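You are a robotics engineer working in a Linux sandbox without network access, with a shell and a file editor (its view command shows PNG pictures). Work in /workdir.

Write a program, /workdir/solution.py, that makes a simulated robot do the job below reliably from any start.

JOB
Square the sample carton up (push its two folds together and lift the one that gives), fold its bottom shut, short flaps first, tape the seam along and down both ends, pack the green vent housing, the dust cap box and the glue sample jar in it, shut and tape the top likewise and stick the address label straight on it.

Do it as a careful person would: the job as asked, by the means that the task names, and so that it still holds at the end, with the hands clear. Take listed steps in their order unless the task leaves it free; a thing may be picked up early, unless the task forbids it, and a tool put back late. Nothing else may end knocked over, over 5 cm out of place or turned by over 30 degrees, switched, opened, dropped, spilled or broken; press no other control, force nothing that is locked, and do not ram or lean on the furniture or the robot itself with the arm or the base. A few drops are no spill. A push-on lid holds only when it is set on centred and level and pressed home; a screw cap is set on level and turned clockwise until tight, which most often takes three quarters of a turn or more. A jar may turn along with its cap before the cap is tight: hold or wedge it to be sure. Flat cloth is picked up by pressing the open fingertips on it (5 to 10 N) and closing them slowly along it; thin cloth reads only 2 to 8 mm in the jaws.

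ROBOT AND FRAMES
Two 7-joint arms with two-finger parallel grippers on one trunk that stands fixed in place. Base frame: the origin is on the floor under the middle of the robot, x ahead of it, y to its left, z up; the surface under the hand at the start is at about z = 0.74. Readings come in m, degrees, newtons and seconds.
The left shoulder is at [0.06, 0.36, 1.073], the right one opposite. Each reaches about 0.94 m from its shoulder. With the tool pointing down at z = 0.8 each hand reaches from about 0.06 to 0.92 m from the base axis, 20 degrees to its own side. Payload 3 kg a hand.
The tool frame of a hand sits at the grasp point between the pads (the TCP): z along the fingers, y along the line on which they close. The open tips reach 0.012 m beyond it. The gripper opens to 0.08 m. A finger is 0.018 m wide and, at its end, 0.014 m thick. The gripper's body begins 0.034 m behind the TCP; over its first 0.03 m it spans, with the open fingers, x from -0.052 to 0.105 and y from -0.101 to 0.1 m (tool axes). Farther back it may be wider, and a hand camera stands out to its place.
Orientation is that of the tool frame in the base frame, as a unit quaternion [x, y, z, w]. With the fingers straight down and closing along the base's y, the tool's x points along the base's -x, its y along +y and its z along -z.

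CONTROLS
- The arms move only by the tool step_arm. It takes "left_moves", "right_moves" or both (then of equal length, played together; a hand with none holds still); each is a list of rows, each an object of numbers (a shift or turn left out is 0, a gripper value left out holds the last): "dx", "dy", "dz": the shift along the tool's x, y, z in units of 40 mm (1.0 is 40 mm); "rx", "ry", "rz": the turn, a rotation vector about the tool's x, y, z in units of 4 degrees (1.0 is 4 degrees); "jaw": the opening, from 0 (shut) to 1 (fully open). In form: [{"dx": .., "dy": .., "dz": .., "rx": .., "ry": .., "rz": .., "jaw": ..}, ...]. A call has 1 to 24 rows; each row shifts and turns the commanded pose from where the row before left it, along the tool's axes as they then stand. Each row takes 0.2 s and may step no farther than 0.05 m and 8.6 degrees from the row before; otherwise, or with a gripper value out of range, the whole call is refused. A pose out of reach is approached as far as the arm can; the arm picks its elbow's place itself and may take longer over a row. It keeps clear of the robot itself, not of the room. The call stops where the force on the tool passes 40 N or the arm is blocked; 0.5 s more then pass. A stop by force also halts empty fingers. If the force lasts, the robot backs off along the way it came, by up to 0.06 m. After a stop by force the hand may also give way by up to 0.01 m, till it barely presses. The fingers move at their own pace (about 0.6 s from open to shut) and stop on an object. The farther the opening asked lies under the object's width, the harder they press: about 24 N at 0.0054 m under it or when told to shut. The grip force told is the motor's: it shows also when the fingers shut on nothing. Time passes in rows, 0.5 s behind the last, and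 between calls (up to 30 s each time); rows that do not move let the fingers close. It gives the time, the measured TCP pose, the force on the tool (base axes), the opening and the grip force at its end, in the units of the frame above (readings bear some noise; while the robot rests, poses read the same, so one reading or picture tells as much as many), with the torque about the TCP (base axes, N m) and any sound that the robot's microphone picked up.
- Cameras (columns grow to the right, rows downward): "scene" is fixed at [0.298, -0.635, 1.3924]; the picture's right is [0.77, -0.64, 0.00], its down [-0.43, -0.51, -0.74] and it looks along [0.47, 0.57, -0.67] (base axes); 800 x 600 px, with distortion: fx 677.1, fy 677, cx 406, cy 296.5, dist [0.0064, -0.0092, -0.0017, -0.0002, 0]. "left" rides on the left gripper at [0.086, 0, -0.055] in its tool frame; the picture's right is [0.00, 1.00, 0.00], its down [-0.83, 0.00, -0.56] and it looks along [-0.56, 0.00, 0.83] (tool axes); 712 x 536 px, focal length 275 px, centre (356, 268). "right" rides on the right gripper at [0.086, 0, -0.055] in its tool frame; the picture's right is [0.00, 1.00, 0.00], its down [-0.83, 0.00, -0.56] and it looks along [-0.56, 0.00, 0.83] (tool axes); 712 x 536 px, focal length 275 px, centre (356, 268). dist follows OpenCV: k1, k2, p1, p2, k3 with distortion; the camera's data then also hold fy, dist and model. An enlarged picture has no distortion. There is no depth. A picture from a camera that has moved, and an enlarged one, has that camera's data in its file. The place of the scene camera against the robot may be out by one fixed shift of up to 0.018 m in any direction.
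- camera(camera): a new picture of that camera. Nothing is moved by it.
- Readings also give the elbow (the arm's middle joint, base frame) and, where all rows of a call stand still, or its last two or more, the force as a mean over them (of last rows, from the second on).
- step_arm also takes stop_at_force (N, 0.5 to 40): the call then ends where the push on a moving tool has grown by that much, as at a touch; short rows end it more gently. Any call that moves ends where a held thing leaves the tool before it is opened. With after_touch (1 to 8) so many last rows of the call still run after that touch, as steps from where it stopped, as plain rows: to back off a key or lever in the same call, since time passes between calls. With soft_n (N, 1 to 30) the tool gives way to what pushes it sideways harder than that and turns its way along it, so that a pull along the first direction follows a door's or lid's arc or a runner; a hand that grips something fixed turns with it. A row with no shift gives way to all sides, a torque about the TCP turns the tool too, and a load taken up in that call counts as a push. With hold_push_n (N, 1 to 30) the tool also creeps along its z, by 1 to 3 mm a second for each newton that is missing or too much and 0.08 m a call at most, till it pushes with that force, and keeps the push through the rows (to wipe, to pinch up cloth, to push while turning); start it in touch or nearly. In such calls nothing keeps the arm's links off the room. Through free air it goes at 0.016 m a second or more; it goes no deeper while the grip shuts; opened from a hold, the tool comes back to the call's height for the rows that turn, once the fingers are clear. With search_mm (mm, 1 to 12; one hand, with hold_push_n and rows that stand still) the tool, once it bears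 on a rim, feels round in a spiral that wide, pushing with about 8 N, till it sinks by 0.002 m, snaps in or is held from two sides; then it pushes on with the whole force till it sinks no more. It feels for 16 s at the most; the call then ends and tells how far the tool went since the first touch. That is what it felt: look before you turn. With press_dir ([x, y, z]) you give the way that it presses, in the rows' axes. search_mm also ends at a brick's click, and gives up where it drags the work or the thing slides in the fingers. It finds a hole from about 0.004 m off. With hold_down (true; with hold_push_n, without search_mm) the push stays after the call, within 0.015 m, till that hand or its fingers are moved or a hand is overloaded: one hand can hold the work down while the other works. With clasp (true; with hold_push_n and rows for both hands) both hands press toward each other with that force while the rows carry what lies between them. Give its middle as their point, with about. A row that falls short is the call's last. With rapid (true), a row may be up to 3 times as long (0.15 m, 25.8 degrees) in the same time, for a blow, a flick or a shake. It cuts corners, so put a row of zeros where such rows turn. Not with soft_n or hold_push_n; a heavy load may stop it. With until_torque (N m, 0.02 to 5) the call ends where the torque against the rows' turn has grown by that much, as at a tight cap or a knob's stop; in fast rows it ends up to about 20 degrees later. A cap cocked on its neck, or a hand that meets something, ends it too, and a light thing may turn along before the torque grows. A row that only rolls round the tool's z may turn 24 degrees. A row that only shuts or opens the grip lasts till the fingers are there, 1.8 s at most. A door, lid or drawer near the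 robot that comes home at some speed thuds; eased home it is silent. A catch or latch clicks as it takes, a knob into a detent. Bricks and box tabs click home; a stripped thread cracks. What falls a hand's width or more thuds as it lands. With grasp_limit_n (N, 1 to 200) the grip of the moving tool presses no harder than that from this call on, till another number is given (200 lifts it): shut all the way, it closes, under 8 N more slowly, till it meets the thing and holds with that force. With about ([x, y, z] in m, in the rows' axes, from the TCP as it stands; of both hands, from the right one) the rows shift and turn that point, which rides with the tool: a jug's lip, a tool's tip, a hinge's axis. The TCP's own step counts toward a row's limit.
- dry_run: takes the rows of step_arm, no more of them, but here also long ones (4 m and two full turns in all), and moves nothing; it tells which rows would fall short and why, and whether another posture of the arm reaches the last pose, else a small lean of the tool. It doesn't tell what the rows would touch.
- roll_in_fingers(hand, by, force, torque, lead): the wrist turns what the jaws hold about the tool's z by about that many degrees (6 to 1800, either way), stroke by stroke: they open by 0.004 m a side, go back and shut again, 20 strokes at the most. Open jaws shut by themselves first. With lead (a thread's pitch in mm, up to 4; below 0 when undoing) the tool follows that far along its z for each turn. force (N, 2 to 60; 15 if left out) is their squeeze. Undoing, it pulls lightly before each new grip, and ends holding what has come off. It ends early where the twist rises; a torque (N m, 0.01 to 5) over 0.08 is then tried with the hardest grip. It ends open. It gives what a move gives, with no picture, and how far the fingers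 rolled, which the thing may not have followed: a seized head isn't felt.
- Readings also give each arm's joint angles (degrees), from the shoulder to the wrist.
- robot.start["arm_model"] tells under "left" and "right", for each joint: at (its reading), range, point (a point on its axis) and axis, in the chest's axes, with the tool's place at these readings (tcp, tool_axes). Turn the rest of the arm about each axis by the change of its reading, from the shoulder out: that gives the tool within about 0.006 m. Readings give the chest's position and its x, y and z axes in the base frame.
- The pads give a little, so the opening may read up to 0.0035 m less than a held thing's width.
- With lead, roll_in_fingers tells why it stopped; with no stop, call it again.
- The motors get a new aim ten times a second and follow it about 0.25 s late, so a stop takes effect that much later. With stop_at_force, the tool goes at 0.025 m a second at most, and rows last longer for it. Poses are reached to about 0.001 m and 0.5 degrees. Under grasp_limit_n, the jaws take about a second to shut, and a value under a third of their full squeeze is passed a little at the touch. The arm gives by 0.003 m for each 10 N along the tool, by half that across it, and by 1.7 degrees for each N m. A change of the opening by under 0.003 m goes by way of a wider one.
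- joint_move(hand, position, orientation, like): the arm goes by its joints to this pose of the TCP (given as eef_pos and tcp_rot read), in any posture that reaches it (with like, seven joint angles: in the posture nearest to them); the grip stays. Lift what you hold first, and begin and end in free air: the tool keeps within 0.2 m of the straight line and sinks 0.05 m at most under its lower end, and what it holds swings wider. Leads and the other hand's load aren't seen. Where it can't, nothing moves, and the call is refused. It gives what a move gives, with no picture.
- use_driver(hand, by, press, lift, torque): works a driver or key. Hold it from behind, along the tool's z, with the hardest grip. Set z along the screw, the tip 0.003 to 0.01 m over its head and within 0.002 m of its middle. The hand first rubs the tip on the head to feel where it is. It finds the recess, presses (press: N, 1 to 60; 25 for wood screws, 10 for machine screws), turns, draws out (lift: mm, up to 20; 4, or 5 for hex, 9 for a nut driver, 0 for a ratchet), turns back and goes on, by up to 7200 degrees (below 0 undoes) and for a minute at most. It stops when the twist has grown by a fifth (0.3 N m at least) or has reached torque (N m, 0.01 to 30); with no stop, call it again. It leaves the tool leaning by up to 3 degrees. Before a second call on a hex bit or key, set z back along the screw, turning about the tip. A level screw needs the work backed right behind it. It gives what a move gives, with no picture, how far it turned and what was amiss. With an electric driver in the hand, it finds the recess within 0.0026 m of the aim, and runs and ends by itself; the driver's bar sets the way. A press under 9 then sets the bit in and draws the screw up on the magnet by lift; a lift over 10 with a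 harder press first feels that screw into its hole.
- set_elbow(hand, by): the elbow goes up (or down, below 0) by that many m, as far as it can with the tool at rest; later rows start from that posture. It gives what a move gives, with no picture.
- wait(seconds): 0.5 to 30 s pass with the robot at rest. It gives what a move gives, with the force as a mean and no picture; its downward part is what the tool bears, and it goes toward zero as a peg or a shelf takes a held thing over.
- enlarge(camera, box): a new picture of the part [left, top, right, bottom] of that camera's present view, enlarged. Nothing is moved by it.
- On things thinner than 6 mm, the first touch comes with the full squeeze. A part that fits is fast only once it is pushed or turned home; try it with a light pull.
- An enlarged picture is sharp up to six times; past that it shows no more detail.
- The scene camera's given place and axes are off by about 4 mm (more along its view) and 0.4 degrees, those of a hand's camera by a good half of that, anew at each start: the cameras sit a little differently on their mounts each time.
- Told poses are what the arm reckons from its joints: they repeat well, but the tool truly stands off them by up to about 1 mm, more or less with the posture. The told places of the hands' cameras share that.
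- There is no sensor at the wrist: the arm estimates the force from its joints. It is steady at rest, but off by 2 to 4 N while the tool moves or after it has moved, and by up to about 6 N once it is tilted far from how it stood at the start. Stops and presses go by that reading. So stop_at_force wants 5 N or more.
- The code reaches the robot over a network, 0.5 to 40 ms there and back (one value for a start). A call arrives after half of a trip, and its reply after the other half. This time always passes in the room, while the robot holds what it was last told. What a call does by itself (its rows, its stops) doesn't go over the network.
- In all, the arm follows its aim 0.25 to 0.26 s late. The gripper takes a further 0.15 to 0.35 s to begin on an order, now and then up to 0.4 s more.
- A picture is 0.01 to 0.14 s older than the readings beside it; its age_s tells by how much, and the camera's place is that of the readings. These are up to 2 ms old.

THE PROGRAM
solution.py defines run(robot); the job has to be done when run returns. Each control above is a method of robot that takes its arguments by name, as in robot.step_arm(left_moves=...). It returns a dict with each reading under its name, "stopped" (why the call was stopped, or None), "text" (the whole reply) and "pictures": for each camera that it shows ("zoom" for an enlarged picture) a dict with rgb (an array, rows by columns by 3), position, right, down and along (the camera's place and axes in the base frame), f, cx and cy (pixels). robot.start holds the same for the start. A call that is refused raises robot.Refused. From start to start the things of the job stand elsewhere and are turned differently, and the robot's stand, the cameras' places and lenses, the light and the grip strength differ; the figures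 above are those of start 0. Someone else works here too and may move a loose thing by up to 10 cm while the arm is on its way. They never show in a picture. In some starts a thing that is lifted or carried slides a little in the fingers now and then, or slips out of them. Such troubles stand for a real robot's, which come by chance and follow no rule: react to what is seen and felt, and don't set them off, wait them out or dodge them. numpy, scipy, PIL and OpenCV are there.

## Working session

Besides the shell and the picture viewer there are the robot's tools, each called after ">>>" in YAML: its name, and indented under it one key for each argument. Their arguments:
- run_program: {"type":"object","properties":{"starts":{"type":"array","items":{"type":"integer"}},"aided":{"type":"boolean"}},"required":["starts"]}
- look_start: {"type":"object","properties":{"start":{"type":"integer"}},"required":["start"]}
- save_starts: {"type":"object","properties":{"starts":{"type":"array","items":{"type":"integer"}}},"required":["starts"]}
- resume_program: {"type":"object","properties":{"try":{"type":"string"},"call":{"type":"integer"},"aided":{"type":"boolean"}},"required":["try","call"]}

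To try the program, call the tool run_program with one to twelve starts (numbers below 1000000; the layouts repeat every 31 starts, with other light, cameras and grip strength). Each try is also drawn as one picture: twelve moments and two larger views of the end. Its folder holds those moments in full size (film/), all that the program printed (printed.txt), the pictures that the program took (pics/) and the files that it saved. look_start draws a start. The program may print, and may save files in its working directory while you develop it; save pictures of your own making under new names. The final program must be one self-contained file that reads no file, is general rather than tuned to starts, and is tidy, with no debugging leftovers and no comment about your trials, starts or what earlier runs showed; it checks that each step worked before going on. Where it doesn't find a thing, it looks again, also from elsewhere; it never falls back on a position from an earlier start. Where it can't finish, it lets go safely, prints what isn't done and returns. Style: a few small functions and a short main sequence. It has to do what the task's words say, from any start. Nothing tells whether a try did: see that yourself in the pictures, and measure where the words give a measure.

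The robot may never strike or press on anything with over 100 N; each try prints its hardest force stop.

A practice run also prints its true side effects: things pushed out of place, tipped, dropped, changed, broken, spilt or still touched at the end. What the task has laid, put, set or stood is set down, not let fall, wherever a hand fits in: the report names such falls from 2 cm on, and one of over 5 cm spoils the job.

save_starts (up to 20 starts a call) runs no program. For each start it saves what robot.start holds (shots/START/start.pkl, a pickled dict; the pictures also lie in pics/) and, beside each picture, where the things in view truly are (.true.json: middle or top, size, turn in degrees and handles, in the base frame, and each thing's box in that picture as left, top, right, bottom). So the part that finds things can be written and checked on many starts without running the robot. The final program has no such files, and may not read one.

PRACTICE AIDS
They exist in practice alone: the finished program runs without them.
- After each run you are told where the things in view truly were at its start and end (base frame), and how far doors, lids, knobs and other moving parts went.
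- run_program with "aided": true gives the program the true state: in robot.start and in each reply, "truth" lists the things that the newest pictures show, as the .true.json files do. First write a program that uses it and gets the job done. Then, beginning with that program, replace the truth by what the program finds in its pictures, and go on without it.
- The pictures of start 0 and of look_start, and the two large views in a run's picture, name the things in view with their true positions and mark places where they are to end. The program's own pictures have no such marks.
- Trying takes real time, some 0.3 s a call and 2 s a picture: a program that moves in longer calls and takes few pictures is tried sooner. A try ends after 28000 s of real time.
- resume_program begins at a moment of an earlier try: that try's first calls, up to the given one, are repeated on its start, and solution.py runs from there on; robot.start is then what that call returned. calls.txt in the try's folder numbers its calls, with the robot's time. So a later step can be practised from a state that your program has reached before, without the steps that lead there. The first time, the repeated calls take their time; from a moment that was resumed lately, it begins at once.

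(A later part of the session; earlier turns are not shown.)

>>> run_program:
  starts: [161,162,163,164,165,166,167,168]
  aided: true

```text
start 161: the program ran to its end; ended at 1010 s after 511 calls; force stops 0; side effects: none; picture: runs/081_start161/film.png
truly, at the start (base frame, m): sample carton middle [0.73, -0.19, 0.742], turned -90.0 degrees; green vent housing middle [0.613, 0.167, 0.755], turned -52.0 degrees; sample carton inside top [0.685, -0.19, 0.823], turned -90.0 degrees; dust cap box middle [0.622, 0.051, 0.758], turned 28.0 degrees; glue sample jar middle [0.728, 0.115, 0.762], turned -151.0 degrees; address label middle [0.86, 0.06, 0.815], turned -90.0 degrees; sample carton back bottom flap middle [0.639, -0.35, 0.751], turned to 0.0 degrees (shut 90.0, open 0.0); sample carton front bottom flap middle [0.639, -0.19, 0.742], turned to 0.0 degrees (shut 90.0, open 0.0); sample carton right bottom flap middle [0.643, -0.39, 0.745], turned to -0.0 degrees (shut 90.0, open 0.0); sample carton left bottom flap middle [0.643, -0.15, 0.748], turned to 0.0 degrees (shut 90.0, open 0.0); sample carton back wall middle [0.73, -0.35, 0.751], turned to 178.0 degrees (shut 90.0, open 0.0); sample carton right wall middle [0.73, -0.39, 0.745], turned to 2.0 degrees (shut 90.0, open 0.0); label feeder middle [0.886, 0.06, 0.777], turned -90.0 degrees; sample carton left wall middle [0.73, -0.15, 0.748], turned to 2.0 degrees (shut 90.0, open 0.0)
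truly, at the end (base frame, m): sample carton middle [0.615, -0.236, 0.792], turned 159.0 degrees; address label middle [0.635, -0.116, 0.845], turned -110.0 degrees; red tape gun middle [0.765, -0.608, 0.769], turned 11.0 degrees; sample carton front top flap middle [0.63, -0.198, 0.843], turned to 90.2 degrees (shut 90.0, open 0.0)
truly, parts that move: sample carton back bottom flap turns from 90 (shut) to 0 (open) degrees: 0 at the start, -1.4 to 90.3 on the way, 90 at the end; sample carton front bottom flap turns from 90 (shut) to 0 (open) degrees: 0 at the start, -1.5 to 90.3 on the way, 90 at the end; sample carton right bottom flap turns from 90 (shut) to 0 (open) degrees: -0 at the start, -7.8 to 150 on the way, 89.7 at the end; sample carton left bottom flap turns from 90 (shut) to 0 (open) degrees: 0 at the start, -7.7 to 145.1 on the way, 89.7 at the end; sample carton back wall turns from 90 (shut) to 0 (open) degrees: 178 at the start, 48.7 to 178 on the way, 90.6 at the end; sample carton right wall turns from 90 (shut) to 0 (open) degrees: 2 at the start, 2 to 131.3 on the way, 89.4 at the end; sample carton left wall turns from 90 (shut) to 0 (open) degrees: 2 at the start, 2 to 131.3 on the way, 89.4 at the end; sample carton back top flap turns from 90 (shut) to 0 (open) degrees: 0 at the start, -85.9 to 90.3 on the way, 90.3 at the end
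Trouble: the tape gun has slipped out of the fingers.
Trouble: injected drop in row 1.
Trouble: injected drop in row 5.
Trouble: a pose is out of reach.
Trouble: a pose is out of reach.
Trouble: a pose is out of reach.

start 162: the program ran to its end; ended at 1015 s after 474 calls; force stops 0; side effects: none; picture: runs/081_start162/film.png
truly, at the start (base frame, m): sample carton middle [0.657, -0.166, 0.742], turned -80.0 degrees; green vent housing middle [0.616, 0.042, 0.755], turned -82.0 degrees; sample carton inside top [0.613, -0.174, 0.823], turned -80.0 degrees; dust cap box middle [0.704, 0.152, 0.758], turned 12.0 degrees; glue sample jar middle [0.753, 0.03, 0.762], turned 27.0 degrees; address label middle [0.907, 0.106, 0.815], turned -121.0 degrees; sample carton back bottom flap middle [0.595, -0.339, 0.751], turned to 0.0 degrees (shut 90.0, open 0.0); sample carton front bottom flap middle [0.567, -0.182, 0.742], turned to 0.0 degrees (shut 90.0, open 0.0); sample carton right bottom flap middle [0.606, -0.378, 0.745], turned to -0.0 degrees (shut 90.0, open 0.0); sample carton left bottom flap middle [0.564, -0.142, 0.748], turned to 0.0 degrees (shut 90.0, open 0.0); sample carton back wall middle [0.685, -0.323, 0.751], turned to 178.0 degrees (shut 90.0, open 0.0); sample carton right wall middle [0.692, -0.363, 0.745], turned to 2.0 degrees (shut 90.0, open 0.0); sample carton left wall middle [0.65, -0.126, 0.748], turned to 2.0 degrees (shut 90.0, open 0.0); sample carton back top flap middle [0.775, -0.308, 0.751], turned to 0.0 degrees (shut 90.0, open 0.0); sample carton right top flap middle [0.778, -0.348, 0.745], turned to -0.0 degrees (shut 90.0, open 0.0); sample carton front top flap middle [0.747, -0.15, 0.742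], turned to 0.0 degrees (shut 90.0, open 0.0)
truly, at the end (base frame, m): sample carton middle [0.615, -0.237, 0.792], turned 160.0 degrees; address label middle [0.638, -0.122, 0.845], turned -111.0 degrees; red tape gun middle [0.761, -0.521, 0.769], turned 24.0 degrees; sample carton front top flap middle [0.629, -0.199, 0.843], turned to 90.2 degrees (shut 90.0, open 0.0)
truly, parts that move: sample carton back bottom flap turns from 90 (shut) to 0 (open) degrees: 0 at the start, 0 to 90.3 on the way, 90 at the end; sample carton front bottom flap turns from 90 (shut) to 0 (open) degrees: 0 at the start, 0 to 90.3 on the way, 90 at the end; sample carton right bottom flap turns from 90 (shut) to 0 (open) degrees: -0 at the start, -7.6 to 148.1 on the way, 89.7 at the end; sample carton left bottom flap turns from 90 (shut) to 0 (open) degrees: 0 at the start, -8.5 to 144.6 on the way, 89.7 at the end; sample carton back wall turns from 90 (shut) to 0 (open) degrees: 178 at the start, 48.2 to 178 on the way, 90.5 at the end; sample carton right wall turns from 90 (shut) to 0 (open) degrees: 2 at the start, 2 to 131.8 on the way, 89.5 at the end; sample carton left wall turns from 90 (shut) to 0 (open) degrees: 2 at the start, 2 to 131.8 on the way, 89.5 at the end; sample carton back top flap turns from 90 (shut) to 0 (open) degrees: 0 at the start, -86.4 to 90.3 on the way, 90.3 at the end
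Trouble: injected drop in row 11.
Trouble: injected drop in row 5.
Trouble: the tape gun has slipped out of the fingers.

start 163: the program ran to its end; ended at 567 s after 269 calls; force stops 0; side effects: none; picture: runs/081_start163/film.png
truly, at the start (base frame, m): sample carton middle [0.709, -0.164, 0.742], turned -74.0 degrees; green vent housing middle [0.631, 0.029, 0.755], turned -174.0 degrees; sample carton inside top [0.666, -0.176, 0.823], turned -74.0 degrees; dust cap box middle [0.643, 0.22, 0.758], turned 141.0 degrees; glue sample jar middle [0.779, 0.025, 0.762], turned 28.0 degrees; address label middle [0.766, 0.184, 0.815], turned -101.0 degrees; label feeder middle [0.792, 0.179, 0.777], turned -101.0 degrees; sample carton left bottom flap middle [0.614, -0.149, 0.748], turned to 0.0 degrees (shut 90.0, open 0.0); sample carton front bottom flap middle [0.621, -0.189, 0.742], turned to 0.0 degrees (shut 90.0, open 0.0); sample carton left wall middle [0.698, -0.125, 0.748], turned to 2.0 degrees (shut 90.0, open 0.0); sample carton back bottom flap middle [0.664, -0.343, 0.751], turned to 0.0 degrees (shut 90.0, open 0.0); sample carton right bottom flap middle [0.678, -0.38, 0.745], turned to -0.0 degrees (shut 90.0, open 0.0); sample carton back wall middle [0.752, -0.318, 0.751], turned to 178.0 degrees (shut 90.0, open 0.0); sample carton left top flap middle [0.782, -0.102, 0.748], turned to 0.0 degrees (shut 90.0, open 0.0); sample carton right wall middle [0.763, -0.357, 0.745], turned to 2.0 degrees (shut 90.0, open 0.0); sample carton front top flap middle [0.797, -0.14, 0.742], turned to 0.0 degrees (shut 90.0, open 0.0)
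truly, at the end (base frame, m): sample carton middle [0.614, -0.233, 0.792], turned 162.0 degrees; green vent housing middle [0.576, -0.148, 0.762], turned -104.0 degrees; sample carton inside top [0.639, -0.155, 0.748], turned 162.0 degrees; dust cap box middle [0.643, 0.22, 0.758], turned 141.0 degrees; glue sample jar middle [0.579, 0.3, 0.762], turned -53.0 degrees; address label middle [0.766, 0.184, 0.815], turned -101.0 degrees; sample carton front top flap middle [0.604, -0.262, 0.869], turned to -50.6 degrees (shut 90.0, open 0.0); red tape gun middle [0.832, -0.579, 0.769], turned -3.0 degrees
truly, parts that move: sample carton left bottom flap turns from 90 (shut) to 0 (open) degrees: 0 at the start, -7.4 to 145.9 on the way, 89.7 at the end; sample carton front bottom flap turns from 90 (shut) to 0 (open) degrees: 0 at the start, -1.5 to 90.3 on the way, 90 at the end; sample carton left wall turns from 90 (shut) to 0 (open) degrees: 2 at the start, 2 to 131.3 on the way, 87.6 at the end; sample carton back bottom flap turns from 90 (shut) to 0 (open) degrees: 0 at the start, -1.5 to 90.3 on the way, 90 at the end; sample carton right bottom flap turns from 90 (shut) to 0 (open) degrees: -0 at the start, -7.4 to 148.2 on the way, 89.7 at the end; sample carton back wall turns from 90 (shut) to 0 (open) degrees: 178 at the start, 48.7 to 178 on the way, 92.4 at the end; sample carton left top flap turns from 90 (shut) to 0 (open) degrees: 0 at the start, -7.7 to 0 on the way, -0.7 at the end; sample carton right wall turns from 90 (shut) to 0 (open) degrees: 2 at the start, 2 to 131.3 on the way, 87.6 at the end
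Trouble: injected drop in row 6.
Trouble: could not grasp the vent housing in the carton.
Trouble: could not grasp the vent housing in the carton.
Trouble: could not grasp the vent housing in the carton.
Stopped: put in does not work. Not done: pack the goods, fold the top, tape the top, stick the label on.

start 164: the program ran to its end; ended at 917 s after 456 calls; force stops 0; side effects: none; picture: runs/081_start164/film.png
truly, at the start (base frame, m): sample carton middle [0.743, -0.2, 0.742], turned -78.0 degrees; green vent housing middle [0.625, 0.165, 0.755], turned -152.0 degrees; sample carton inside top [0.699, -0.209, 0.823], turned -78.0 degrees; dust cap box middle [0.816, 0.268, 0.758], turned 66.0 degrees; glue sample jar middle [0.634, 0.039, 0.762], turned 71.0 degrees; address label middle [0.82, 0.044, 0.815], turned -80.0 degrees; sample carton front bottom flap middle [0.653, -0.219, 0.742], turned to 0.0 degrees (shut 90.0, open 0.0); sample carton left bottom flap middle [0.649, -0.179, 0.748], turned to 0.0 degrees (shut 90.0, open 0.0); sample carton back bottom flap middle [0.686, -0.375, 0.751], turned to 0.0 degrees (shut 90.0, open 0.0); sample carton right bottom flap middle [0.698, -0.414, 0.745], turned to -0.0 degrees (shut 90.0, open 0.0); sample carton left wall middle [0.735, -0.161, 0.748], turned to 2.0 degrees (shut 90.0, open 0.0); sample carton back wall middle [0.776, -0.356, 0.751], turned to 178.0 degrees (shut 90.0, open 0.0); sample carton right wall middle [0.784, -0.396, 0.745], turned to 2.0 degrees (shut 90.0, open 0.0); sample carton left top flap middle [0.82, -0.143, 0.748], turned to 0.0 degrees (shut 90.0, open 0.0); sample carton front top flap middle [0.832, -0.181, 0.742], turned to 0.0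 degrees (shut 90.0, open 0.0)
truly, at the end (base frame, m): sample carton middle [0.614, -0.237, 0.792], turned 159.0 degrees; glue sample jar middle [0.62, -0.204, 0.766], turned -164.0 degrees; address label middle [0.82, 0.044, 0.815], turned -80.0 degrees; red tape gun middle [0.691, -0.321, 0.789], turned 161.0 degrees; sample carton front top flap middle [0.626, -0.207, 0.867], turned to 53.3 degrees (shut 90.0, open 0.0)
truly, parts that move: sample carton front bottom flap turns from 90 (shut) to 0 (open) degrees: 0 at the start, 0 to 90.3 on the way, 90 at the end; sample carton left bottom flap turns from 90 (shut) to 0 (open) degrees: 0 at the start, -7.7 to 147.7 on the way, 89.8 at the end; sample carton back bottom flap turns from 90 (shut) to 0 (open) degrees: 0 at the start, 0 to 90.3 on the way, 90 at the end; sample carton right bottom flap turns from 90 (shut) to 0 (open) degrees: -0 at the start, -7.8 to 147.7 on the way, 89.8 at the end; sample carton left wall turns from 90 (shut) to 0 (open) degrees: 2 at the start, 2 to 130.5 on the way, 89.5 at the end; sample carton back wall turns from 90 (shut) to 0 (open) degrees: 178 at the start, 49.5 to 178 on the way, 90.5 at the end; sample carton right wall turns from 90 (shut) to 0 (open) degrees: 2 at the start, 2 to 130.5 on the way, 89.5 at the end; sample carton left top flap turns from 90 (shut) to 0 (open) degrees: 0 at the start, -7.8 to 149 on the way, 90 at the end
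Trouble: injected drop in row 7.
Trouble: injected drop in row 6.
Trouble: the tape gun has slipped out of the fingers.
Trouble: a pose is out of reach.
Trouble: a pose is out of reach.
Trouble: a pose is out of reach.
Stopped: tape seam does not work. Not done: tape the top, stick the label on.

start 165: the program ran to its end; ended at 961 s after 431 calls; force stops 0; side effects: lab caps was dropped, not set down; dust cap box was let fall 10 cm into its place; picture: runs/081_start165/film.png
truly, at the start (base frame, m): sample carton middle [0.73, -0.14, 0.742], turned -90.0 degrees; green vent housing middle [0.597, 0.074, 0.755], turned 50.0 degrees; sample carton inside top [0.685, -0.14, 0.823], turned -90.0 degrees; dust cap box middle [0.662, 0.222, 0.758], turned -145.0 degrees; glue sample jar middle [0.755, 0.127, 0.762], turned 84.0 degrees; address label middle [0.86, 0.11, 0.815], turned -90.0 degrees; sample carton back bottom flap middle [0.639, -0.3, 0.751], turned to 0.0 degrees (shut 90.0, open 0.0); sample carton front bottom flap middle [0.639, -0.14, 0.742], turned to 0.0 degrees (shut 90.0, open 0.0); sample carton left bottom flap middle [0.643, -0.1, 0.748], turned to 0.0 degrees (shut 90.0, open 0.0); sample carton right bottom flap middle [0.642, -0.34, 0.745], turned to -0.0 degrees (shut 90.0, open 0.0); sample carton back wall middle [0.73, -0.3, 0.751], turned to 178.0 degrees (shut 90.0, open 0.0); sample carton left wall middle [0.73, -0.1, 0.748], turned to 2.0 degrees (shut 90.0, open 0.0); sample carton right wall middle [0.73, -0.341, 0.745], turned to 2.0 degrees (shut 90.0, open 0.0); label feeder middle [0.886, 0.11, 0.777], turned -90.0 degrees; sample carton back top flap middle [0.821, -0.3, 0.751], turned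 to 0.0 degrees (shut 90.0, open 0.0); sample carton front top flap middle [0.821, -0.14, 0.742], turned to 0.0 degrees (shut 90.0, open 0.0)
truly, at the end (base frame, m): sample carton middle [0.613, -0.241, 0.792], turned 158.0 degrees; address label middle [0.635, -0.12, 0.845], turned -112.0 degrees; red tape gun middle [0.671, -0.563, 0.769], turned 16.0 degrees; sample carton front top flap middle [0.628, -0.203, 0.843], turned to 90.1 degrees (shut 90.0, open 0.0)
truly, parts that move: sample carton back bottom flap turns from 90 (shut) to 0 (open) degrees: 0 at the start, 0 to 90.3 on the way, 90 at the end; sample carton front bottom flap turns from 90 (shut) to 0 (open) degrees: 0 at the start, 0 to 90.3 on the way, 90 at the end; sample carton left bottom flap turns from 90 (shut) to 0 (open) degrees: 0 at the start, -7.7 to 144.4 on the way, 89.7 at the end; sample carton right bottom flap turns from 90 (shut) to 0 (open) degrees: -0 at the start, -7.9 to 148.7 on the way, 89.7 at the end; sample carton back wall turns from 90 (shut) to 0 (open) degrees: 178 at the start, 48.4 to 178 on the way, 90.6 at the end; sample carton left wall turns from 90 (shut) to 0 (open) degrees: 2 at the start, 2 to 131.6 on the way, 89.4 at the end; sample carton right wall turns from 90 (shut) to 0 (open) degrees: 2 at the start, 2 to 131.6 on the way, 89.4 at the end; sample carton back top flap turns from 90 (shut) to 0 (open) degrees: 0 at the start, -87.2 to 90.3 on the way, 90.3 at the end
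Trouble: injected drop in row 0.
Trouble: injected drop in row 8.
Trouble: injected drop in row 15.

start 166: the program ran to its end; ended at 700 s after 336 calls; force stops 0; side effects: lab housing was dropped, not set down; green vent housing was let fall 17 cm into its place; picture: runs/081_start166/film.png
truly, at the start (base frame, m): sample carton middle [0.73, -0.29, 0.742], turned -90.0 degrees; green vent housing middle [0.737, -0.111, 0.755], turned 19.0 degrees; sample carton inside top [0.685, -0.29, 0.823], turned -90.0 degrees; dust cap box middle [0.759, 0.005, 0.758], turned -79.0 degrees; glue sample jar middle [0.621, 0.072, 0.762], turned -156.0 degrees; address label middle [0.86, -0.04, 0.815], turned -90.0 degrees; sample carton front bottom flap middle [0.639, -0.29, 0.742], turned to 0.0 degrees (shut 90.0, open 0.0); sample carton left bottom flap middle [0.642, -0.25, 0.748], turned to 0.0 degrees (shut 90.0, open 0.0); sample carton back bottom flap middle [0.638, -0.45, 0.751], turned to 0.0 degrees (shut 90.0, open 0.0); sample carton right bottom flap middle [0.642, -0.49, 0.745], turned to -0.0 degrees (shut 90.0, open 0.0); label feeder middle [0.886, -0.04, 0.777], turned -90.0 degrees; sample carton left wall middle [0.73, -0.25, 0.748], turned to 2.0 degrees (shut 90.0, open 0.0); sample carton back wall middle [0.73, -0.45, 0.751], turned to 178.0 degrees (shut 90.0, open 0.0)
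truly, at the end (base frame, m): sample carton middle [0.62, -0.237, 0.792], turned 159.0 degrees; green vent housing middle [0.707, -0.14, 0.772], turned -178.0 degrees; sample carton inside top [0.649, -0.16, 0.748], turned 159.0 degrees; dust cap box middle [0.82, 0.157, 0.758], turned 59.0 degrees; glue sample jar middle [0.604, 0.202, 0.762], turned -163.0 degrees; address label middle [0.86, -0.04, 0.815], turned -90.0 degrees; sample carton front top flap middle [0.609, -0.266, 0.869], turned to -50.3 degrees (shut 90.0, open 0.0); red tape gun middle [0.756, -0.717, 0.769], turned 10.0 degrees
truly, parts that move: sample carton front bottom flap turns from 90 (shut) to 0 (open) degrees: 0 at the start, 0 to 90.3 on the way, 90.1 at the end; sample carton left bottom flap turns from 90 (shut) to 0 (open) degrees: 0 at the start, -7.6 to 142.8 on the way, 89.8 at the end; sample carton back bottom flap turns from 90 (shut) to 0 (open) degrees: 0 at the start, 0 to 90.3 on the way, 90 at the end; sample carton right bottom flap turns from 90 (shut) to 0 (open) degrees: -0 at the start, -7.8 to 147.8 on the way, 89.8 at the end; sample carton left wall turns from 90 (shut) to 0 (open) degrees: 2 at the start, 2 to 130.8 on the way, 88 at the end; sample carton back wall turns from 90 (shut) to 0 (open) degrees: 178 at the start, 49.2 to 178 on the way, 92 at the end; sample carton right wall turns from 90 (shut) to 0 (open) degrees: 2 at the start, 2 to 130.8 on the way, 88 at the end; sample carton back top flap turns from 90 (shut) to 0 (open) degrees: 0 at the start, -85.3 to 2.1 on the way, -49.3 at the end
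Trouble: the tape gun has slipped out of the fingers.
Trouble: the tape gun has slipped out of the fingers.
Trouble: injected drop in row 4.
Trouble: could not grasp the vent housing in the carton.
Trouble: could not grasp the vent housing in the carton.
Trouble: could not grasp the vent housing in the carton.
Stopped: put in does not work. Not done: pack the goods, fold the top, tape the top, stick the label on.

start 167: the program ran to its end; ended at 1255 s after 615 calls; force stops 1, the hardest at 40 N; side effects: none; picture: runs/081_start167/film.png
truly, at the start (base frame, m): green vent housing middle [0.618, 0.028, 0.755], turned 47.0 degrees; sample carton inside top [0.685, -0.24, 0.823], turned -90.0 degrees; dust cap box middle [0.704, -0.077, 0.758], turned 6.0 degrees; glue sample jar middle [0.797, 0.133, 0.762], turned 37.0 degrees; address label middle [0.86, 0.01, 0.815], turned -90.0 degrees; sample carton back bottom flap middle [0.639, -0.4, 0.751], turned to 0.0 degrees (shut 90.0, open 0.0); sample carton right bottom flap middle [0.642, -0.44, 0.745], turned to -0.0 degrees (shut 90.0, open 0.0); sample carton front bottom flap middle [0.639, -0.24, 0.742], turned to 0.0 degrees (shut 90.0, open 0.0); sample carton back wall middle [0.73, -0.4, 0.751], turned to 178.0 degrees (shut 90.0, open 0.0); sample carton left bottom flap middle [0.642, -0.2, 0.748], turned to 0.0 degrees (shut 90.0, open 0.0); sample carton right wall middle [0.73, -0.441, 0.745], turned to 2.0 degrees (shut 90.0, open 0.0); sample carton left wall middle [0.73, -0.2, 0.748], turned to 2.0 degrees (shut 90.0, open 0.0); sample carton back top flap middle [0.821, -0.4, 0.751], turned to 0.0 degrees (shut 90.0, open 0.0); sample carton right top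 flap middle [0.817, -0.44, 0.745], turned to -0.0 degrees (shut 90.0, open 0.0); sample carton front top flap middle [0.821, -0.24, 0.742], turned to 0.0 degrees (shut 90.0, open 0.0); sample carton left top flap middle [0.817, -0.2, 0.748], turned to 0.0 degrees (shut 90.0, open 0.0)
truly, at the end (base frame, m): sample carton middle [0.608, -0.242, 0.792], turned 157.0 degrees; address label middle [0.642, -0.128, 0.845], turned -113.0 degrees; red tape gun middle [0.764, -0.661, 0.769], turned 11.0 degrees; sample carton front top flap middle [0.624, -0.204, 0.843], turned to 90.2 degrees (shut 90.0, open 0.0)
truly, parts that move: sample carton back bottom flap turns from 90 (shut) to 0 (open) degrees: 0 at the start, 0 to 90.3 on the way, 90 at the end; sample carton right bottom flap turns from 90 (shut) to 0 (open) degrees: -0 at the start, -7.8 to 147.8 on the way, 89.7 at the end; sample carton front bottom flap turns from 90 (shut) to 0 (open) degrees: 0 at the start, 0 to 90.3 on the way, 90 at the end; sample carton back wall turns from 90 (shut) to 0 (open) degrees: 178 at the start, 48.5 to 178 on the way, 90.9 at the end; sample carton left bottom flap turns from 90 (shut) to 0 (open) degrees: 0 at the start, -7.5 to 146.4 on the way, 89.7 at the end; sample carton right wall turns from 90 (shut) to 0 (open) degrees: 2 at the start, 2 to 131.5 on the way, 89.1 at the end; sample carton left wall turns from 90 (shut) to 0 (open) degrees: 2 at the start, 2 to 131.5 on the way, 89.1 at the end; sample carton back top flap turns from 90 (shut) to 0 (open) degrees: 0 at the start, -87.4 to 90.3 on the way, 90.3 at the end
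Trouble: the tape gun has slipped out of the fingers.
Trouble: stopped in row 9 (right hand): the held thing left the tool; the commanded pose is now the measured one.
Trouble: injected drop in row 15.
Trouble: injected drop in row 12.
Trouble: a pose is out of reach.
Trouble: a pose is out of reach.

start 168: the program ran to its end; ended at 964 s after 495 calls; force stops 0; side effects: none; picture: runs/081_start168/film.png
truly, at the start (base frame, m): sample carton middle [0.73, -0.29, 0.742], turned -90.0 degrees; green vent housing middle [0.6, -0.129, 0.755], turned 168.0 degrees; sample carton inside top [0.685, -0.29, 0.823], turned -90.0 degrees; dust cap box middle [0.758, 0.014, 0.758], turned -143.0 degrees; glue sample jar middle [0.713, -0.133, 0.762], turned 180.0 degrees; address label middle [0.86, -0.04, 0.815], turned -90.0 degrees; sample carton front bottom flap middle [0.639, -0.29, 0.742], turned to 0.0 degrees (shut 90.0, open 0.0); sample carton left bottom flap middle [0.642, -0.25, 0.748], turned to 0.0 degrees (shut 90.0, open 0.0); sample carton back bottom flap middle [0.638, -0.45, 0.751], turned to 0.0 degrees (shut 90.0, open 0.0); sample carton right bottom flap middle [0.642, -0.49, 0.745], turned to -0.0 degrees (shut 90.0, open 0.0); sample carton left wall middle [0.73, -0.25, 0.748], turned to 2.0 degrees (shut 90.0, open 0.0); sample carton back wall middle [0.73, -0.45, 0.751], turned to 178.0 degrees (shut 90.0, open 0.0); sample carton right wall middle [0.73, -0.491, 0.745], turned to 2.0 degrees (shut 90.0, open 0.0); label feeder middle [0.886, -0.04, 0.777], turned -90.0 degrees; sample carton left top flap middle [0.817, -0.25, 0.748], turned to 0.0 degrees (shut 90.0, open 0.0); sample carton front top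 flap middle [0.821, -0.29, 0.742], turned to 0.0 degrees (shut 90.0, open 0.0)
truly, at the end (base frame, m): sample carton middle [0.616, -0.238, 0.792], turned 159.0 degrees; glue sample jar middle [0.623, -0.212, 0.766], turned 78.0 degrees; address label middle [0.86, -0.04, 0.815], turned -90.0 degrees; red tape gun middle [0.625, -0.301, 0.789], turned 165.0 degrees; sample carton front top flap middle [0.628, -0.208, 0.867], turned to 53.3 degrees (shut 90.0, open 0.0)
truly, parts that move: sample carton front bottom flap turns from 90 (shut) to 0 (open) degrees: 0 at the start, 0 to 90.3 on the way, 90 at the end; sample carton left bottom flap turns from 90 (shut) to 0 (open) degrees: 0 at the start, -7.7 to 145.9 on the way, 89.7 at the end; sample carton back bottom flap turns from 90 (shut) to 0 (open) degrees: 0 at the start, 0 to 90.3 on the way, 90 at the end; sample carton right bottom flap turns from 90 (shut) to 0 (open) degrees: -0 at the start, -7.7 to 148.7 on the way, 89.7 at the end; sample carton left wall turns from 90 (shut) to 0 (open) degrees: 2 at the start, 2 to 131.1 on the way, 89.6 at the end; sample carton back wall turns from 90 (shut) to 0 (open) degrees: 178 at the start, 48.9 to 178 on the way, 90.4 at the end; sample carton right wall turns from 90 (shut) to 0 (open) degrees: 2 at the start, 2 to 131.1 on the way, 89.6 at the end; sample carton left top flap turns from 90 (shut) to 0 (open) degrees: 0 at the start, -8 to 148.5 on the way, 89.6 at the end
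Trouble: injected drop in row 2.
Trouble: injected drop in row 16.
Trouble: a pose is out of reach.
Trouble: a pose is out of reach.
Trouble: the tape gun has slipped out of the fingers.
Trouble: a pose is out of reach.
Trouble: a pose is out of reach.
Trouble: a pose is out of reach.
Stopped: tape seam does not work. Not done: tape the top, stick the label on.
```

```bash
cd /workdir; for d in runs/081*; do echo "$d"; grep -E "FALLEN|NOT INS|out of reach, app|injected|passed its limit|left the tool;|inside " $d/log.txt | grep -v TROUBLE | sed -E 's/approached as far as the arm can: row [0-9]+//; s/\(1 is at the shoulder\)//; s/; the commanded.*//; s/ +/ /g; s/hand out of reach,/OOR/' | cut -c1-150 | uniq | head -16; done
```

```text
runs/081_start161
 FALLEN tape gun True None at 724,-505,740,-19 true 685,-503,769,-20 tilt 0
#210 474s open<set_down_inside L[613,-158,779] e-1,1,-1 F1,-2,2 o65.8 q(30,81,13,34,22,82,104) | c[615,-235,792 159 90] w88 b90,90,90,90 t?,-1,-51,-50
 inside vent housing at 571,-146,746,75 true 569,-148,762,75 tilt 0 rel -12,74
 FALLEN dust cap box True None at 628,302,740,120 true 628,301,758,120 tilt 0
#259 550s open<set_down_inside L[647,-171,777] e-1,-1,0 F2,-2,0 o65.8 q(31,67,11,60,25,50,90) | c[615,-235,792 159 90] w88 b90,90,90,90 t-1,?,-51,-50
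#261 552s travel<move_inside L[636,-202,825] e-1,0,0 F0,-3,1 o73.7 q(33,65,11,58,25,54,94) | c[615,-235,792 159 90] w88 b90,90,90,90 t-1,-1,-51,?
#262 555s lower_to<move_inside L[636,-201,779] e0,0,0 F2,-2,1 o73.7 q(33,71,11,53,24,53,93) | c[615,-235,792 159 90] w88 b90,90,90,90 t-1,-1,-51,?
#263 557s grip<move_inside L[636,-201,780] e0,0,0 F2,-1,1 o49.0 q(34,71,11,52,24,53,94) | c[615,-235,792 159 90] w88 b90,90,90,90 t-1,-1,-51,?
#265 560s set_down_inside<move_inside L[647,-171,818] e0,0,0 F1,-3,0 o49.0 q(30,62,11,62,25,52,90) | c[615,-235,792 159 90] w88 b90,90,90,90 t-1,?,-51
#266 562s set_down_inside<move_inside L[647,-171,780] e-1,0,3 F0,-1,5 o49.0 q(31,67,11,59,25,51,90) | c[615,-235,792 159 90] w88 b90,90,90,90 t-1,?,-5
#267 564s open<set_down_inside L[647,-171,780] e-1,0,3 F1,-2,0 o65.9 q(31,67,11,59,25,51,90) | c[615,-235,792 159 90] w88 b90,90,90,90 t-1,?,-51,-50
#268 565s set_down_inside<move_inside L[647,-170,825] e-1,0,0 F1,-3,1 o65.9 q(30,61,11,63,25,52,91) | c[615,-235,792 159 90] w88 b90,90,90,90 t-1,?,-5
 inside dust cap box at 660,-140,746,-110 true 658,-140,762,-110 tilt 0 rel 24,-8
 FALLEN glue jar True None at 730,118,740,-9 true 731,117,762,-151 tilt 0
#310 638s open<set_down_inside L[627,-205,781] e0,0,0 F1,-2,2 o66.1 q(33,71,12,52,23,55,95) | c[615,-235,792 159 90] w88 b90,90,90,90 t-1,-1,-51,?
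 inside glue jar at 626,-203,746,-2 true 624,-204,766,78 tilt 0 rel -47,3
runs/081_start162
 FALLEN vent housing True None at 717,251,740,-1 true 716,252,755,-1 tilt 0
 FALLEN vent housing True None at 719,250,740,-1 true 718,252,755,-1 tilt 0
#234 494s open<set_down_inside L[613,-159,779] e-1,0,-1 F-1,0,1 o65.6 q(30,79,13,37,22,80,104) | c[615,-236,792 159 90] w88 b90,90,90,90 t?,-1,-51,-50
 inside vent housing at 569,-147,746,76 true 570,-147,762,75 tilt 0 rel -14,76
#258 534s open<set_down_inside L[646,-171,776] e-1,-1,-1 F-1,0,1 o65.8 q(31,67,11,60,26,50,89) | c[615,-236,792 159 90] w88 b90,90,90,90 t-1,?,-51,-50
#260 537s travel<move_inside L[635,-202,824] e-2,0,-1 F-1,0,0 o73.8 q(33,65,10,58,25,54,94) | c[615,-236,792 159 90] w88 b90,90,90,90 t-1,-1,-51,?
#261 540s lower_to<move_inside L[636,-201,779] e0,1,0 F-1,0,1 o73.8 q(34,71,10,53,25,53,93) | c[615,-236,792 159 90] w88 b90,90,90,90 t-1,-1,-51,?
#262 542s grip<move_inside L[636,-201,779] e0,1,0 F-1,0,1 o49.0 q(34,71,10,53,25,53,93) | c[615,-236,792 159 90] w88 b90,90,90,90 t-1,-1,-51,?
#264 544s set_down_inside<move_inside L[647,-170,818] e0,1,1 F-1,0,0 o49.0 q(31,62,10,63,26,52,90) | c[615,-236,792 159 90] w88 b90,90,90,90 t-1,?,-51
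#265 546s set_down_inside<move_inside L[647,-170,779] e0,0,2 F-2,0,6 o49.0 q(31,67,11,60,26,50,89) | c[615,-236,792 159 90] w88 b90,90,90,90 t-1,?,-51
#266 547s open<set_down_inside L[647,-170,779] e0,0,2 F-1,-1,2 o66.0 q(31,67,11,60,26,50,89) | c[615,-236,792 159 90] w88 b90,90,90,90 t-1,?,-51,-50
#267 549s set_down_inside<move_inside L[648,-170,825] e0,1,0 F-1,0,-1 o66.0 q(31,61,10,64,26,52,90) | c[615,-236,792 159 90] w88 b90,90,90,90 t-1,?,-5
 inside dust cap box at 657,-142,746,70 true 658,-140,762,70 tilt 0 rel 21,-5
#283 577s open<set_down_inside L[626,-206,781] e-1,0,0 F-1,1,1 o66.5 q(35,70,9,54,27,54,93) | c[615,-236,792 159 90] w88 b90,90,90,90 t-1,-1,-51,?
 inside glue jar at 623,-205,746,-4 true 623,-206,766,-164 tilt 0 rel -50,5
 FALLEN tape gun True upturned at 764,-411,740,-31 true 743,-388,767,-31 tilt 176
runs/081_start163
 FALLEN vent housing True upturned at 583,-155,740,71 true 587,-152,762,-109 tilt 0
#191 444s travel<move_inside L[612,-164,826] e1,1,2 F2,0,1 o73.6 q(29,73,14,40,22,82,106) | c[619,-234,792 162 90] w88 b90,90,90,90 t?,-1,-51,-50
 ! 192 lower_to<move_inside stopped in row 13 (left hand): the force on the tool changed by as much as was asked
#192 447s lower_to<move_inside L[612,-166,777] e0,0,0 F1,0,4 o73.3 q(31,84,16,27,19,83,106) | c[620,-235,792 162 90] w88 b90,90,90,90 t?,-1,-51,-50
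#193 453s grip<move_inside L[616,-165,787] e4,1,10 F6,-2,19 o10.1 q(30,84,16,26,19,84,106) | c[619,-234,792 162 90] w88 b90,90,90,90 t?,-1,-51,-50
 ! 195 rise<let_go left OOR (row 4: joint 4 at its end ; short by 0.024 m and 0.0 degrees)
 ! 196 rise<let_go left OOR (row 2: joint 4 at its end ; short by 0.025 m and 0.0 degrees)
 ! 197 rise<let_go left OOR (row 2: joint 4 at its end ; short by 0.025 m and 0.0 degrees)
 ! 198 rise<let_go left OOR (row 2: joint 4 at its end ; short by 0.025 m and 0.0 degrees)
 ! 199 rise<let_go left OOR (row 2: joint 4 at its end ; short by 0.025 m and 0.0 degrees)
 ! 200 rise<let_go left OOR (row 2: joint 4 at its end ; short by 0.013 m and 0.0 degrees)
 ! 201 rise<let_go left OOR (row 2: joint 4 at its end ; short by 0.021 m and 0.0 degrees)
 ! 202 rise<let_go left OOR (row 2: joint 4, 7 at its end ; short by 0.022 m and 0.0 degrees)
 ! 203 rise<let_go left OOR (row 1: joint 4, 7 at its end ; short by 0.011 m and 0.0 degrees)
 ! 204 rise<let_go left OOR (row 1: joint 4, 7 at its end ; short by 0.011 m and 0.0 degrees)
 ! 205 rise<let_go left OOR (row 1: joint 4, 7 at its end ; short by 0.01 m and 0.0 degrees)
runs/081_start164
 FALLEN vent housing True upturned at 718,24,740,160 true 716,25,755,160 tilt 180
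#220 497s open<set_down_inside L[613,-160,779] e0,-1,-1 F1,-1,0 o65.5 q(25,82,29,34,5,80,108) | c[617,-237,792 159 90] w89 b90,90,90,90 t?,-1,-50,-49
 inside vent housing at 565,-145,746,78 true 566,-146,762,-102 tilt 180 rel -13,80
 FALLEN dust cap box True None at 808,250,740,76 true 806,249,758,76 tilt 0
#270 580s open<set_down_inside L[646,-170,776] e-2,1,-1 F0,0,0 o65.9 q(19,71,30,62,2,47,99) | c[617,-237,792 159 90] w89 b90,90,90,90 t-1,?,-50,-49
#272 582s travel<move_inside L[635,-201,824] e-1,0,-1 F1,1,-2 o73.6 q(22,69,31,58,1,52,104) | c[617,-237,792 159 90] w89 b90,90,90,90 t-1,-1,-50,?
#273 585s lower_to<move_inside L[635,-202,779] e-1,-1,0 F0,0,1 o73.6 q(23,74,31,54,1,51,102) | c[617,-237,792 159 90] w89 b90,90,90,90 t-1,-1,-50,?
#274 588s grip<move_inside L[636,-202,779] e-1,0,0 F0,0,-1 o48.8 q(23,75,31,53,1,52,102) | c[617,-237,792 159 90] w89 b90,90,90,90 t-1,-1,-50,?
#276 590s set_down_inside<move_inside L[647,-171,817] e-1,0,0 F3,0,0 o48.8 q(18,66,31,64,2,49,100) | c[617,-237,792 159 90] w89 b90,90,90,90 t-1,?,-50
#277 592s set_down_inside<move_inside L[647,-171,779] e-1,0,2 F1,0,6 o48.8 q(19,71,30,61,2,48,99) | c[617,-237,792 159 90] w89 b90,90,90,90 t-1,?,-50,
#278 594s open<set_down_inside L[646,-171,779] e-1,0,2 F2,-1,1 o65.9 q(19,71,30,61,2,48,99) | c[617,-237,792 159 90] w89 b90,90,90,90 t-1,?,-50,-49
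#279 595s set_down_inside<move_inside L[647,-170,825] e-1,0,0 F1,-1,-1 o65.9 q(18,65,31,64,3,50,100) | c[617,-237,792 159 90] w89 b90,90,90,90 t-1,?,-
 inside dust cap box at 657,-140,746,-109 true 657,-140,762,-109 tilt 0 rel 23,-5
#294 623s open<set_down_inside L[626,-206,781] e0,0,0 F0,0,2 o65.5 q(25,73,28,54,5,52,102) | c[617,-237,792 159 90] w89 b90,90,90,90 t-1,-1,-50,?
 inside glue jar at 624,-203,746,0 true 624,-204,766,-163 tilt 0 rel -48,5
 FALLEN tape gun True on its side at 644,-304,740,160 true 689,-320,789,161 tilt 90
runs/081_start165
 FALLEN vent housing True upturned at 623,-164,740,71 true 626,-163,761,-110 tilt 4
#188 442s travel<move_inside L[624,-164,826] e1,0,1 F1,2,1 o73.6 q(28,65,15,56,20,66,100) | c[621,-239,792 160 90] w89 b90,90,90,90 t?,-1,-50,-51
 ! 189 lower_to<move_inside stopped in row 14 (left hand): the force on the tool changed by as much as was asked
#189 446s lower_to<move_inside L[623,-165,771] e0,0,0 F0,0,1 o73.6 q(29,71,15,53,20,64,98) | c[621,-239,792 160 90] w89 b90,90,90,90 t?,-1,-50,-51
#190 448s grip<move_inside L[623,-165,771] e0,0,0 F1,0,0 o48.2 q(29,71,15,53,20,63,98) | c[621,-238,792 160 90] w89 b90,90,90,90 t?,-1,-50,-50
#192 450s set_down_inside<move_inside L[613,-159,819] e0,0,-1 F2,0,0 o48.2 q(28,73,16,42,20,80,105) | c[621,-238,792 160 90] w89 b90,90,90,90 t?,-1,-5
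#193 453s set_down_inside<move_inside L[613,-160,780] e0,0,0 F1,0,2 o48.2 q(29,80,16,34,20,81,105) | c[621,-238,792 160 90] w89 b90,90,90,90 t?,-1,-50
#194 454s open<set_down_inside L[614,-160,780] e0,0,0 F1,1,2 o66.2 q(29,80,15,34,20,81,105) | c[621,-238,792 160 90] w89 b90,90,90,90 t?,-1,-50,-50
#195 455s set_down_inside<move_inside L[613,-159,824] e0,0,-1 F2,0,1 o66.2 q(28,72,16,43,21,80,105) | c[621,-238,792 160 90] w89 b90,90,90,90 t?,-1,-5
 inside vent housing at 570,-142,746,76 true 571,-143,762,-104 tilt 0 rel -9,76
 FALLEN dust cap box True on its side at 643,-167,752,69 true 640,-169,762,69 tilt 0
#234 526s travel<move_inside L[631,-198,824] e-1,-1,-1 F0,1,0 o74.0 q(34,64,10,58,26,56,94) | c[621,-238,792 160 90] w89 b90,90,90,90 t-1,-1,-50,?
#235 528s lower_to<move_inside L[632,-197,788] e0,0,3 F1,1,5 o74.2 q(34,69,10,54,26,55,93) | c[621,-238,792 160 90] w89 b90,90,90,90 t-1,-1,-50,?
#236 531s grip<move_inside L[633,-197,788] e1,1,3 F3,0,8 o48.2 q(34,69,10,54,26,55,93) | c[621,-238,792 160 90] w89 b90,90,90,90 t-1,-1,-50,?
#238 533s set_down_inside<move_inside L[647,-170,817] e0,0,0 F-1,-1,-1 o48.2 q(31,62,10,63,27,52,90) | c[621,-238,792 160 90] w89 b90,90,90,90 t-1,?,-
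 ! 239 set_down_inside<move_inside stopped in row 9 (left hand): the force on the tool changed by as much as was asked
runs/081_start166
 ! 119 straighten_gun<tape_seam stopped in row 3 (right hand): the held thing left the tool
 FALLEN tape gun True None at 783,-705,740,14 true 748,-724,769,13 tilt 0
 FALLEN tape gun True None at 750,-545,740,2 true 712,-556,769,1 tilt 0
 FALLEN vent housing True on its side at 718,-168,740,24 true 717,-164,772,-156 tilt 99
#284 610s travel<move_inside L[654,-173,825] e0,0,0 F0,-2,-1 o74.1 q(31,64,9,59,27,55,91) | c[618,-237,792 159 90] w88 b90,90,90,90 t-1,?,-50,-49
 ! 285 lower_to<move_inside stopped in row 6 (left hand): the force on the tool changed by as much as was asked
#285 611s lower_to<move_inside L[654,-173,810] e0,0,0 F0,-2,1 o74.1 q(32,65,9,58,27,54,90) | c[618,-237,792 159 90] w88 b90,90,90,90 t-1,?,-50,-49
#286 615s grip<move_inside L[654,-172,811] e-1,1,0 F0,-2,1 o0.7 q(31,65,9,58,27,55,90) | c[618,-237,792 159 90] w88 b90,90,90,90 t-1,?,-50,-49
 FALLEN vent housing True on its side at 707,-172,740,3 true 707,-168,772,-174 tilt 99
#303 644s travel<move_inside L[652,-173,824] e-1,0,-1 F-2,-2,1 o73.8 q(32,63,8,59,28,56,91) | c[618,-237,792 159 90] w88 b90,90,90,90 t-1,?,-50,-49
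 ! 304 lower_to<move_inside stopped in row 7 (left hand): the force on the tool changed by as much as was asked
#304 646s lower_to<move_inside L[654,-174,809] e0,0,0 F0,-2,2 o73.8 q(32,66,8,57,28,55,90) | c[618,-237,792 159 90] w88 b90,90,90,90 t-1,?,-50,-49
#305 650s grip<move_inside L[653,-173,809] e-1,2,-1 F0,-2,2 o0.3 q(32,65,8,58,28,55,90) | c[618,-237,792 159 90] w88 b90,90,90,90 t-2,?,-50,-49
 FALLEN vent housing True on its side at 698,-165,740,-2 true 699,-161,772,180 tilt 99
#322 677s travel<move_inside L[653,-171,824] e0,2,-1 F0,-3,0 o74.1 q(33,63,6,59,30,56,90) | c[618,-237,792 159 90] w88 b90,90,90,90 t-2,?,-50,-49
 ! 323 lower_to<move_inside stopped in row 13 (left hand): the force on the tool changed by as much as was asked
runs/081_start167
 FALLEN tape gun True upturned at 756,-322,740,-1 true 723,-312,767,-1 tilt 176
 FALLEN tape gun True upturned at 695,-557,740,-4 true 668,-546,767,-4 tilt 176
 ! 143 turn_gun<fetch_gun stopped in row 9 (right hand): the held thing left the tool
 FALLEN tape gun True on its side at 687,-634,740,78 true 676,-683,789,78 tilt 90
 FALLEN tape gun True on its side at 683,-629,740,63 true 661,-671,789,63 tilt 90
 FALLEN tape gun True on its side at 687,-625,740,46 true 658,-653,789,46 tilt 90
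 FALLEN tape gun True on its side at 688,-531,740,46 true 660,-560,789,46 tilt 90
 FALLEN tape gun True None at 765,-629,740,17 true 732,-649,769,17 tilt 0
 FALLEN vent housing True upturned at 672,148,740,0 true 673,148,755,-180 tilt 0
 FALLEN vent housing True upturned at 657,126,740,49 true 658,127,755,-131 tilt 0
#374 806s open<set_down_inside L[613,-160,779] e0,-1,-1 F0,1,-1 o65.8 q(31,81,12,33,23,82,104) | c[620,-236,792 159 90] w88 b90,90,90,90 t?,-1,-50,-51
 inside vent housing at 569,-147,746,76 true 571,-148,762,-104 tilt 0 rel -13,76
#399 849s open<set_down_inside L[646,-170,777] e-1,0,0 F-1,0,-2 o65.8 q(32,67,8,60,28,50,88) | c[620,-236,792 159 90] w88 b90,90,90,90 t-1,?,-50,-51
#401 852s travel<move_inside L[634,-201,825] e-2,0,0 F1,0,-2 o73.6 q(35,64,8,57,27,55,94) | c[620,-236,792 159 90] w88 b90,90,90,90 t-1,-1,-50,?
#402 854s lower_to<move_inside L[637,-202,779] e0,0,0 F-1,-1,-1 o73.6 q(35,71,8,52,27,54,93) | c[620,-236,792 159 90] w88 b90,90,90,90 t-1,-1,-50,?
#403 856s grip<move_inside L[637,-202,779] e0,0,0 F-1,0,-1 o48.9 q(35,71,8,53,27,53,92) | c[620,-236,792 159 90] w88 b90,90,90,90 t-1,-1,-50,?
runs/081_start168
 FALLEN vent housing True upturned at 605,-159,740,72 true 606,-159,762,-109 tilt 7
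#219 491s travel<move_inside L[611,-161,824] e-1,1,-1 F2,-1,-1 o73.7 q(28,73,16,43,20,80,105) | c[617,-235,792 162 90] w89 b90,90,90,90 t?,-2,-50,-50
 ! 220 lower_to<move_inside stopped in row 14 (left hand): the force on the tool changed by as much as was asked
#220 495s lower_to<move_inside L[615,-163,776] e0,0,0 F3,-2,2 o73.5 q(30,86,17,25,18,84,106) | c[619,-236,792 162 90] w89 b90,90,90,90 t?,-2,-50,-50
#221 496s grip<move_inside L[614,-162,777] e-1,1,1 F3,-1,4 o48.6 q(31,88,17,20,18,86,107) | c[617,-235,792 162 90] w89 b90,90,90,90 t?,-2,-50,-50
#223 498s set_down_inside<move_inside L[612,-159,818] e-1,0,-2 F2,-2,-1 o48.6 q(28,73,16,42,20,80,105) | c[617,-235,792 162 90] w89 b90,90,90,90 t?,-2
#224 501s set_down_inside<move_inside L[612,-160,779] e-2,0,-1 F2,0,-1 o48.6 q(29,80,16,35,20,81,105) | c[617,-235,792 162 90] w89 b90,90,90,90 t?,-2,
#225 502s open<set_down_inside L[612,-159,779] e-2,0,-1 F2,0,0 o65.7 q(29,80,16,36,20,80,105) | c[617,-235,792 162 90] w89 b90,90,90,90 t?,-2,-50,-50
#226 503s set_down_inside<move_inside L[612,-159,824] e-1,0,-1 F2,-1,-2 o65.7 q(28,72,16,43,20,80,106) | c[617,-235,792 162 90] w89 b90,90,90,90 t?,-2
 inside vent housing at 572,-140,746,77 true 570,-143,762,-104 tilt 0 rel -6,75
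 FALLEN dust cap box True None at 794,103,740,-89 true 794,102,758,-90 tilt 0
#287 602s open<set_down_inside L[648,-169,778] e0,1,1 F3,1,-2 o65.5 q(24,68,21,61,13,48,94) | c[618,-235,792 162 90] w89 b90,90,90,90 t-1,?,-50,-50
#289 604s travel<move_inside L[636,-200,824] e0,1,-1 F3,-2,-1 o73.5 q(28,66,21,58,13,53,99) | c[618,-235,792 162 90] w89 b90,90,90,90 t-1,-1,-50,?
#290 607s lower_to<move_inside L[636,-202,779] e0,0,0 F1,0,0 o73.5 q(28,72,21,53,13,51,98) | c[618,-235,792 162 90] w89 b90,90,90,90 t-1,-1,-50,?
#291 609s grip<move_inside L[636,-202,779] e0,0,0 F2,-1,0 o49.0 q(28,72,21,54,13,50,97) | c[618,-235,792 162 90] w89 b90,90,90,90 t-1,-1,-50,?
#293 611s set_down_inside<move_inside L[647,-171,816] e-1,0,-1 F1,-1,0 o48.8 q(24,64,21,64,14,50,94) | c[618,-235,792 162 90] w89 b90,90,90,90 t-1,?,-
```

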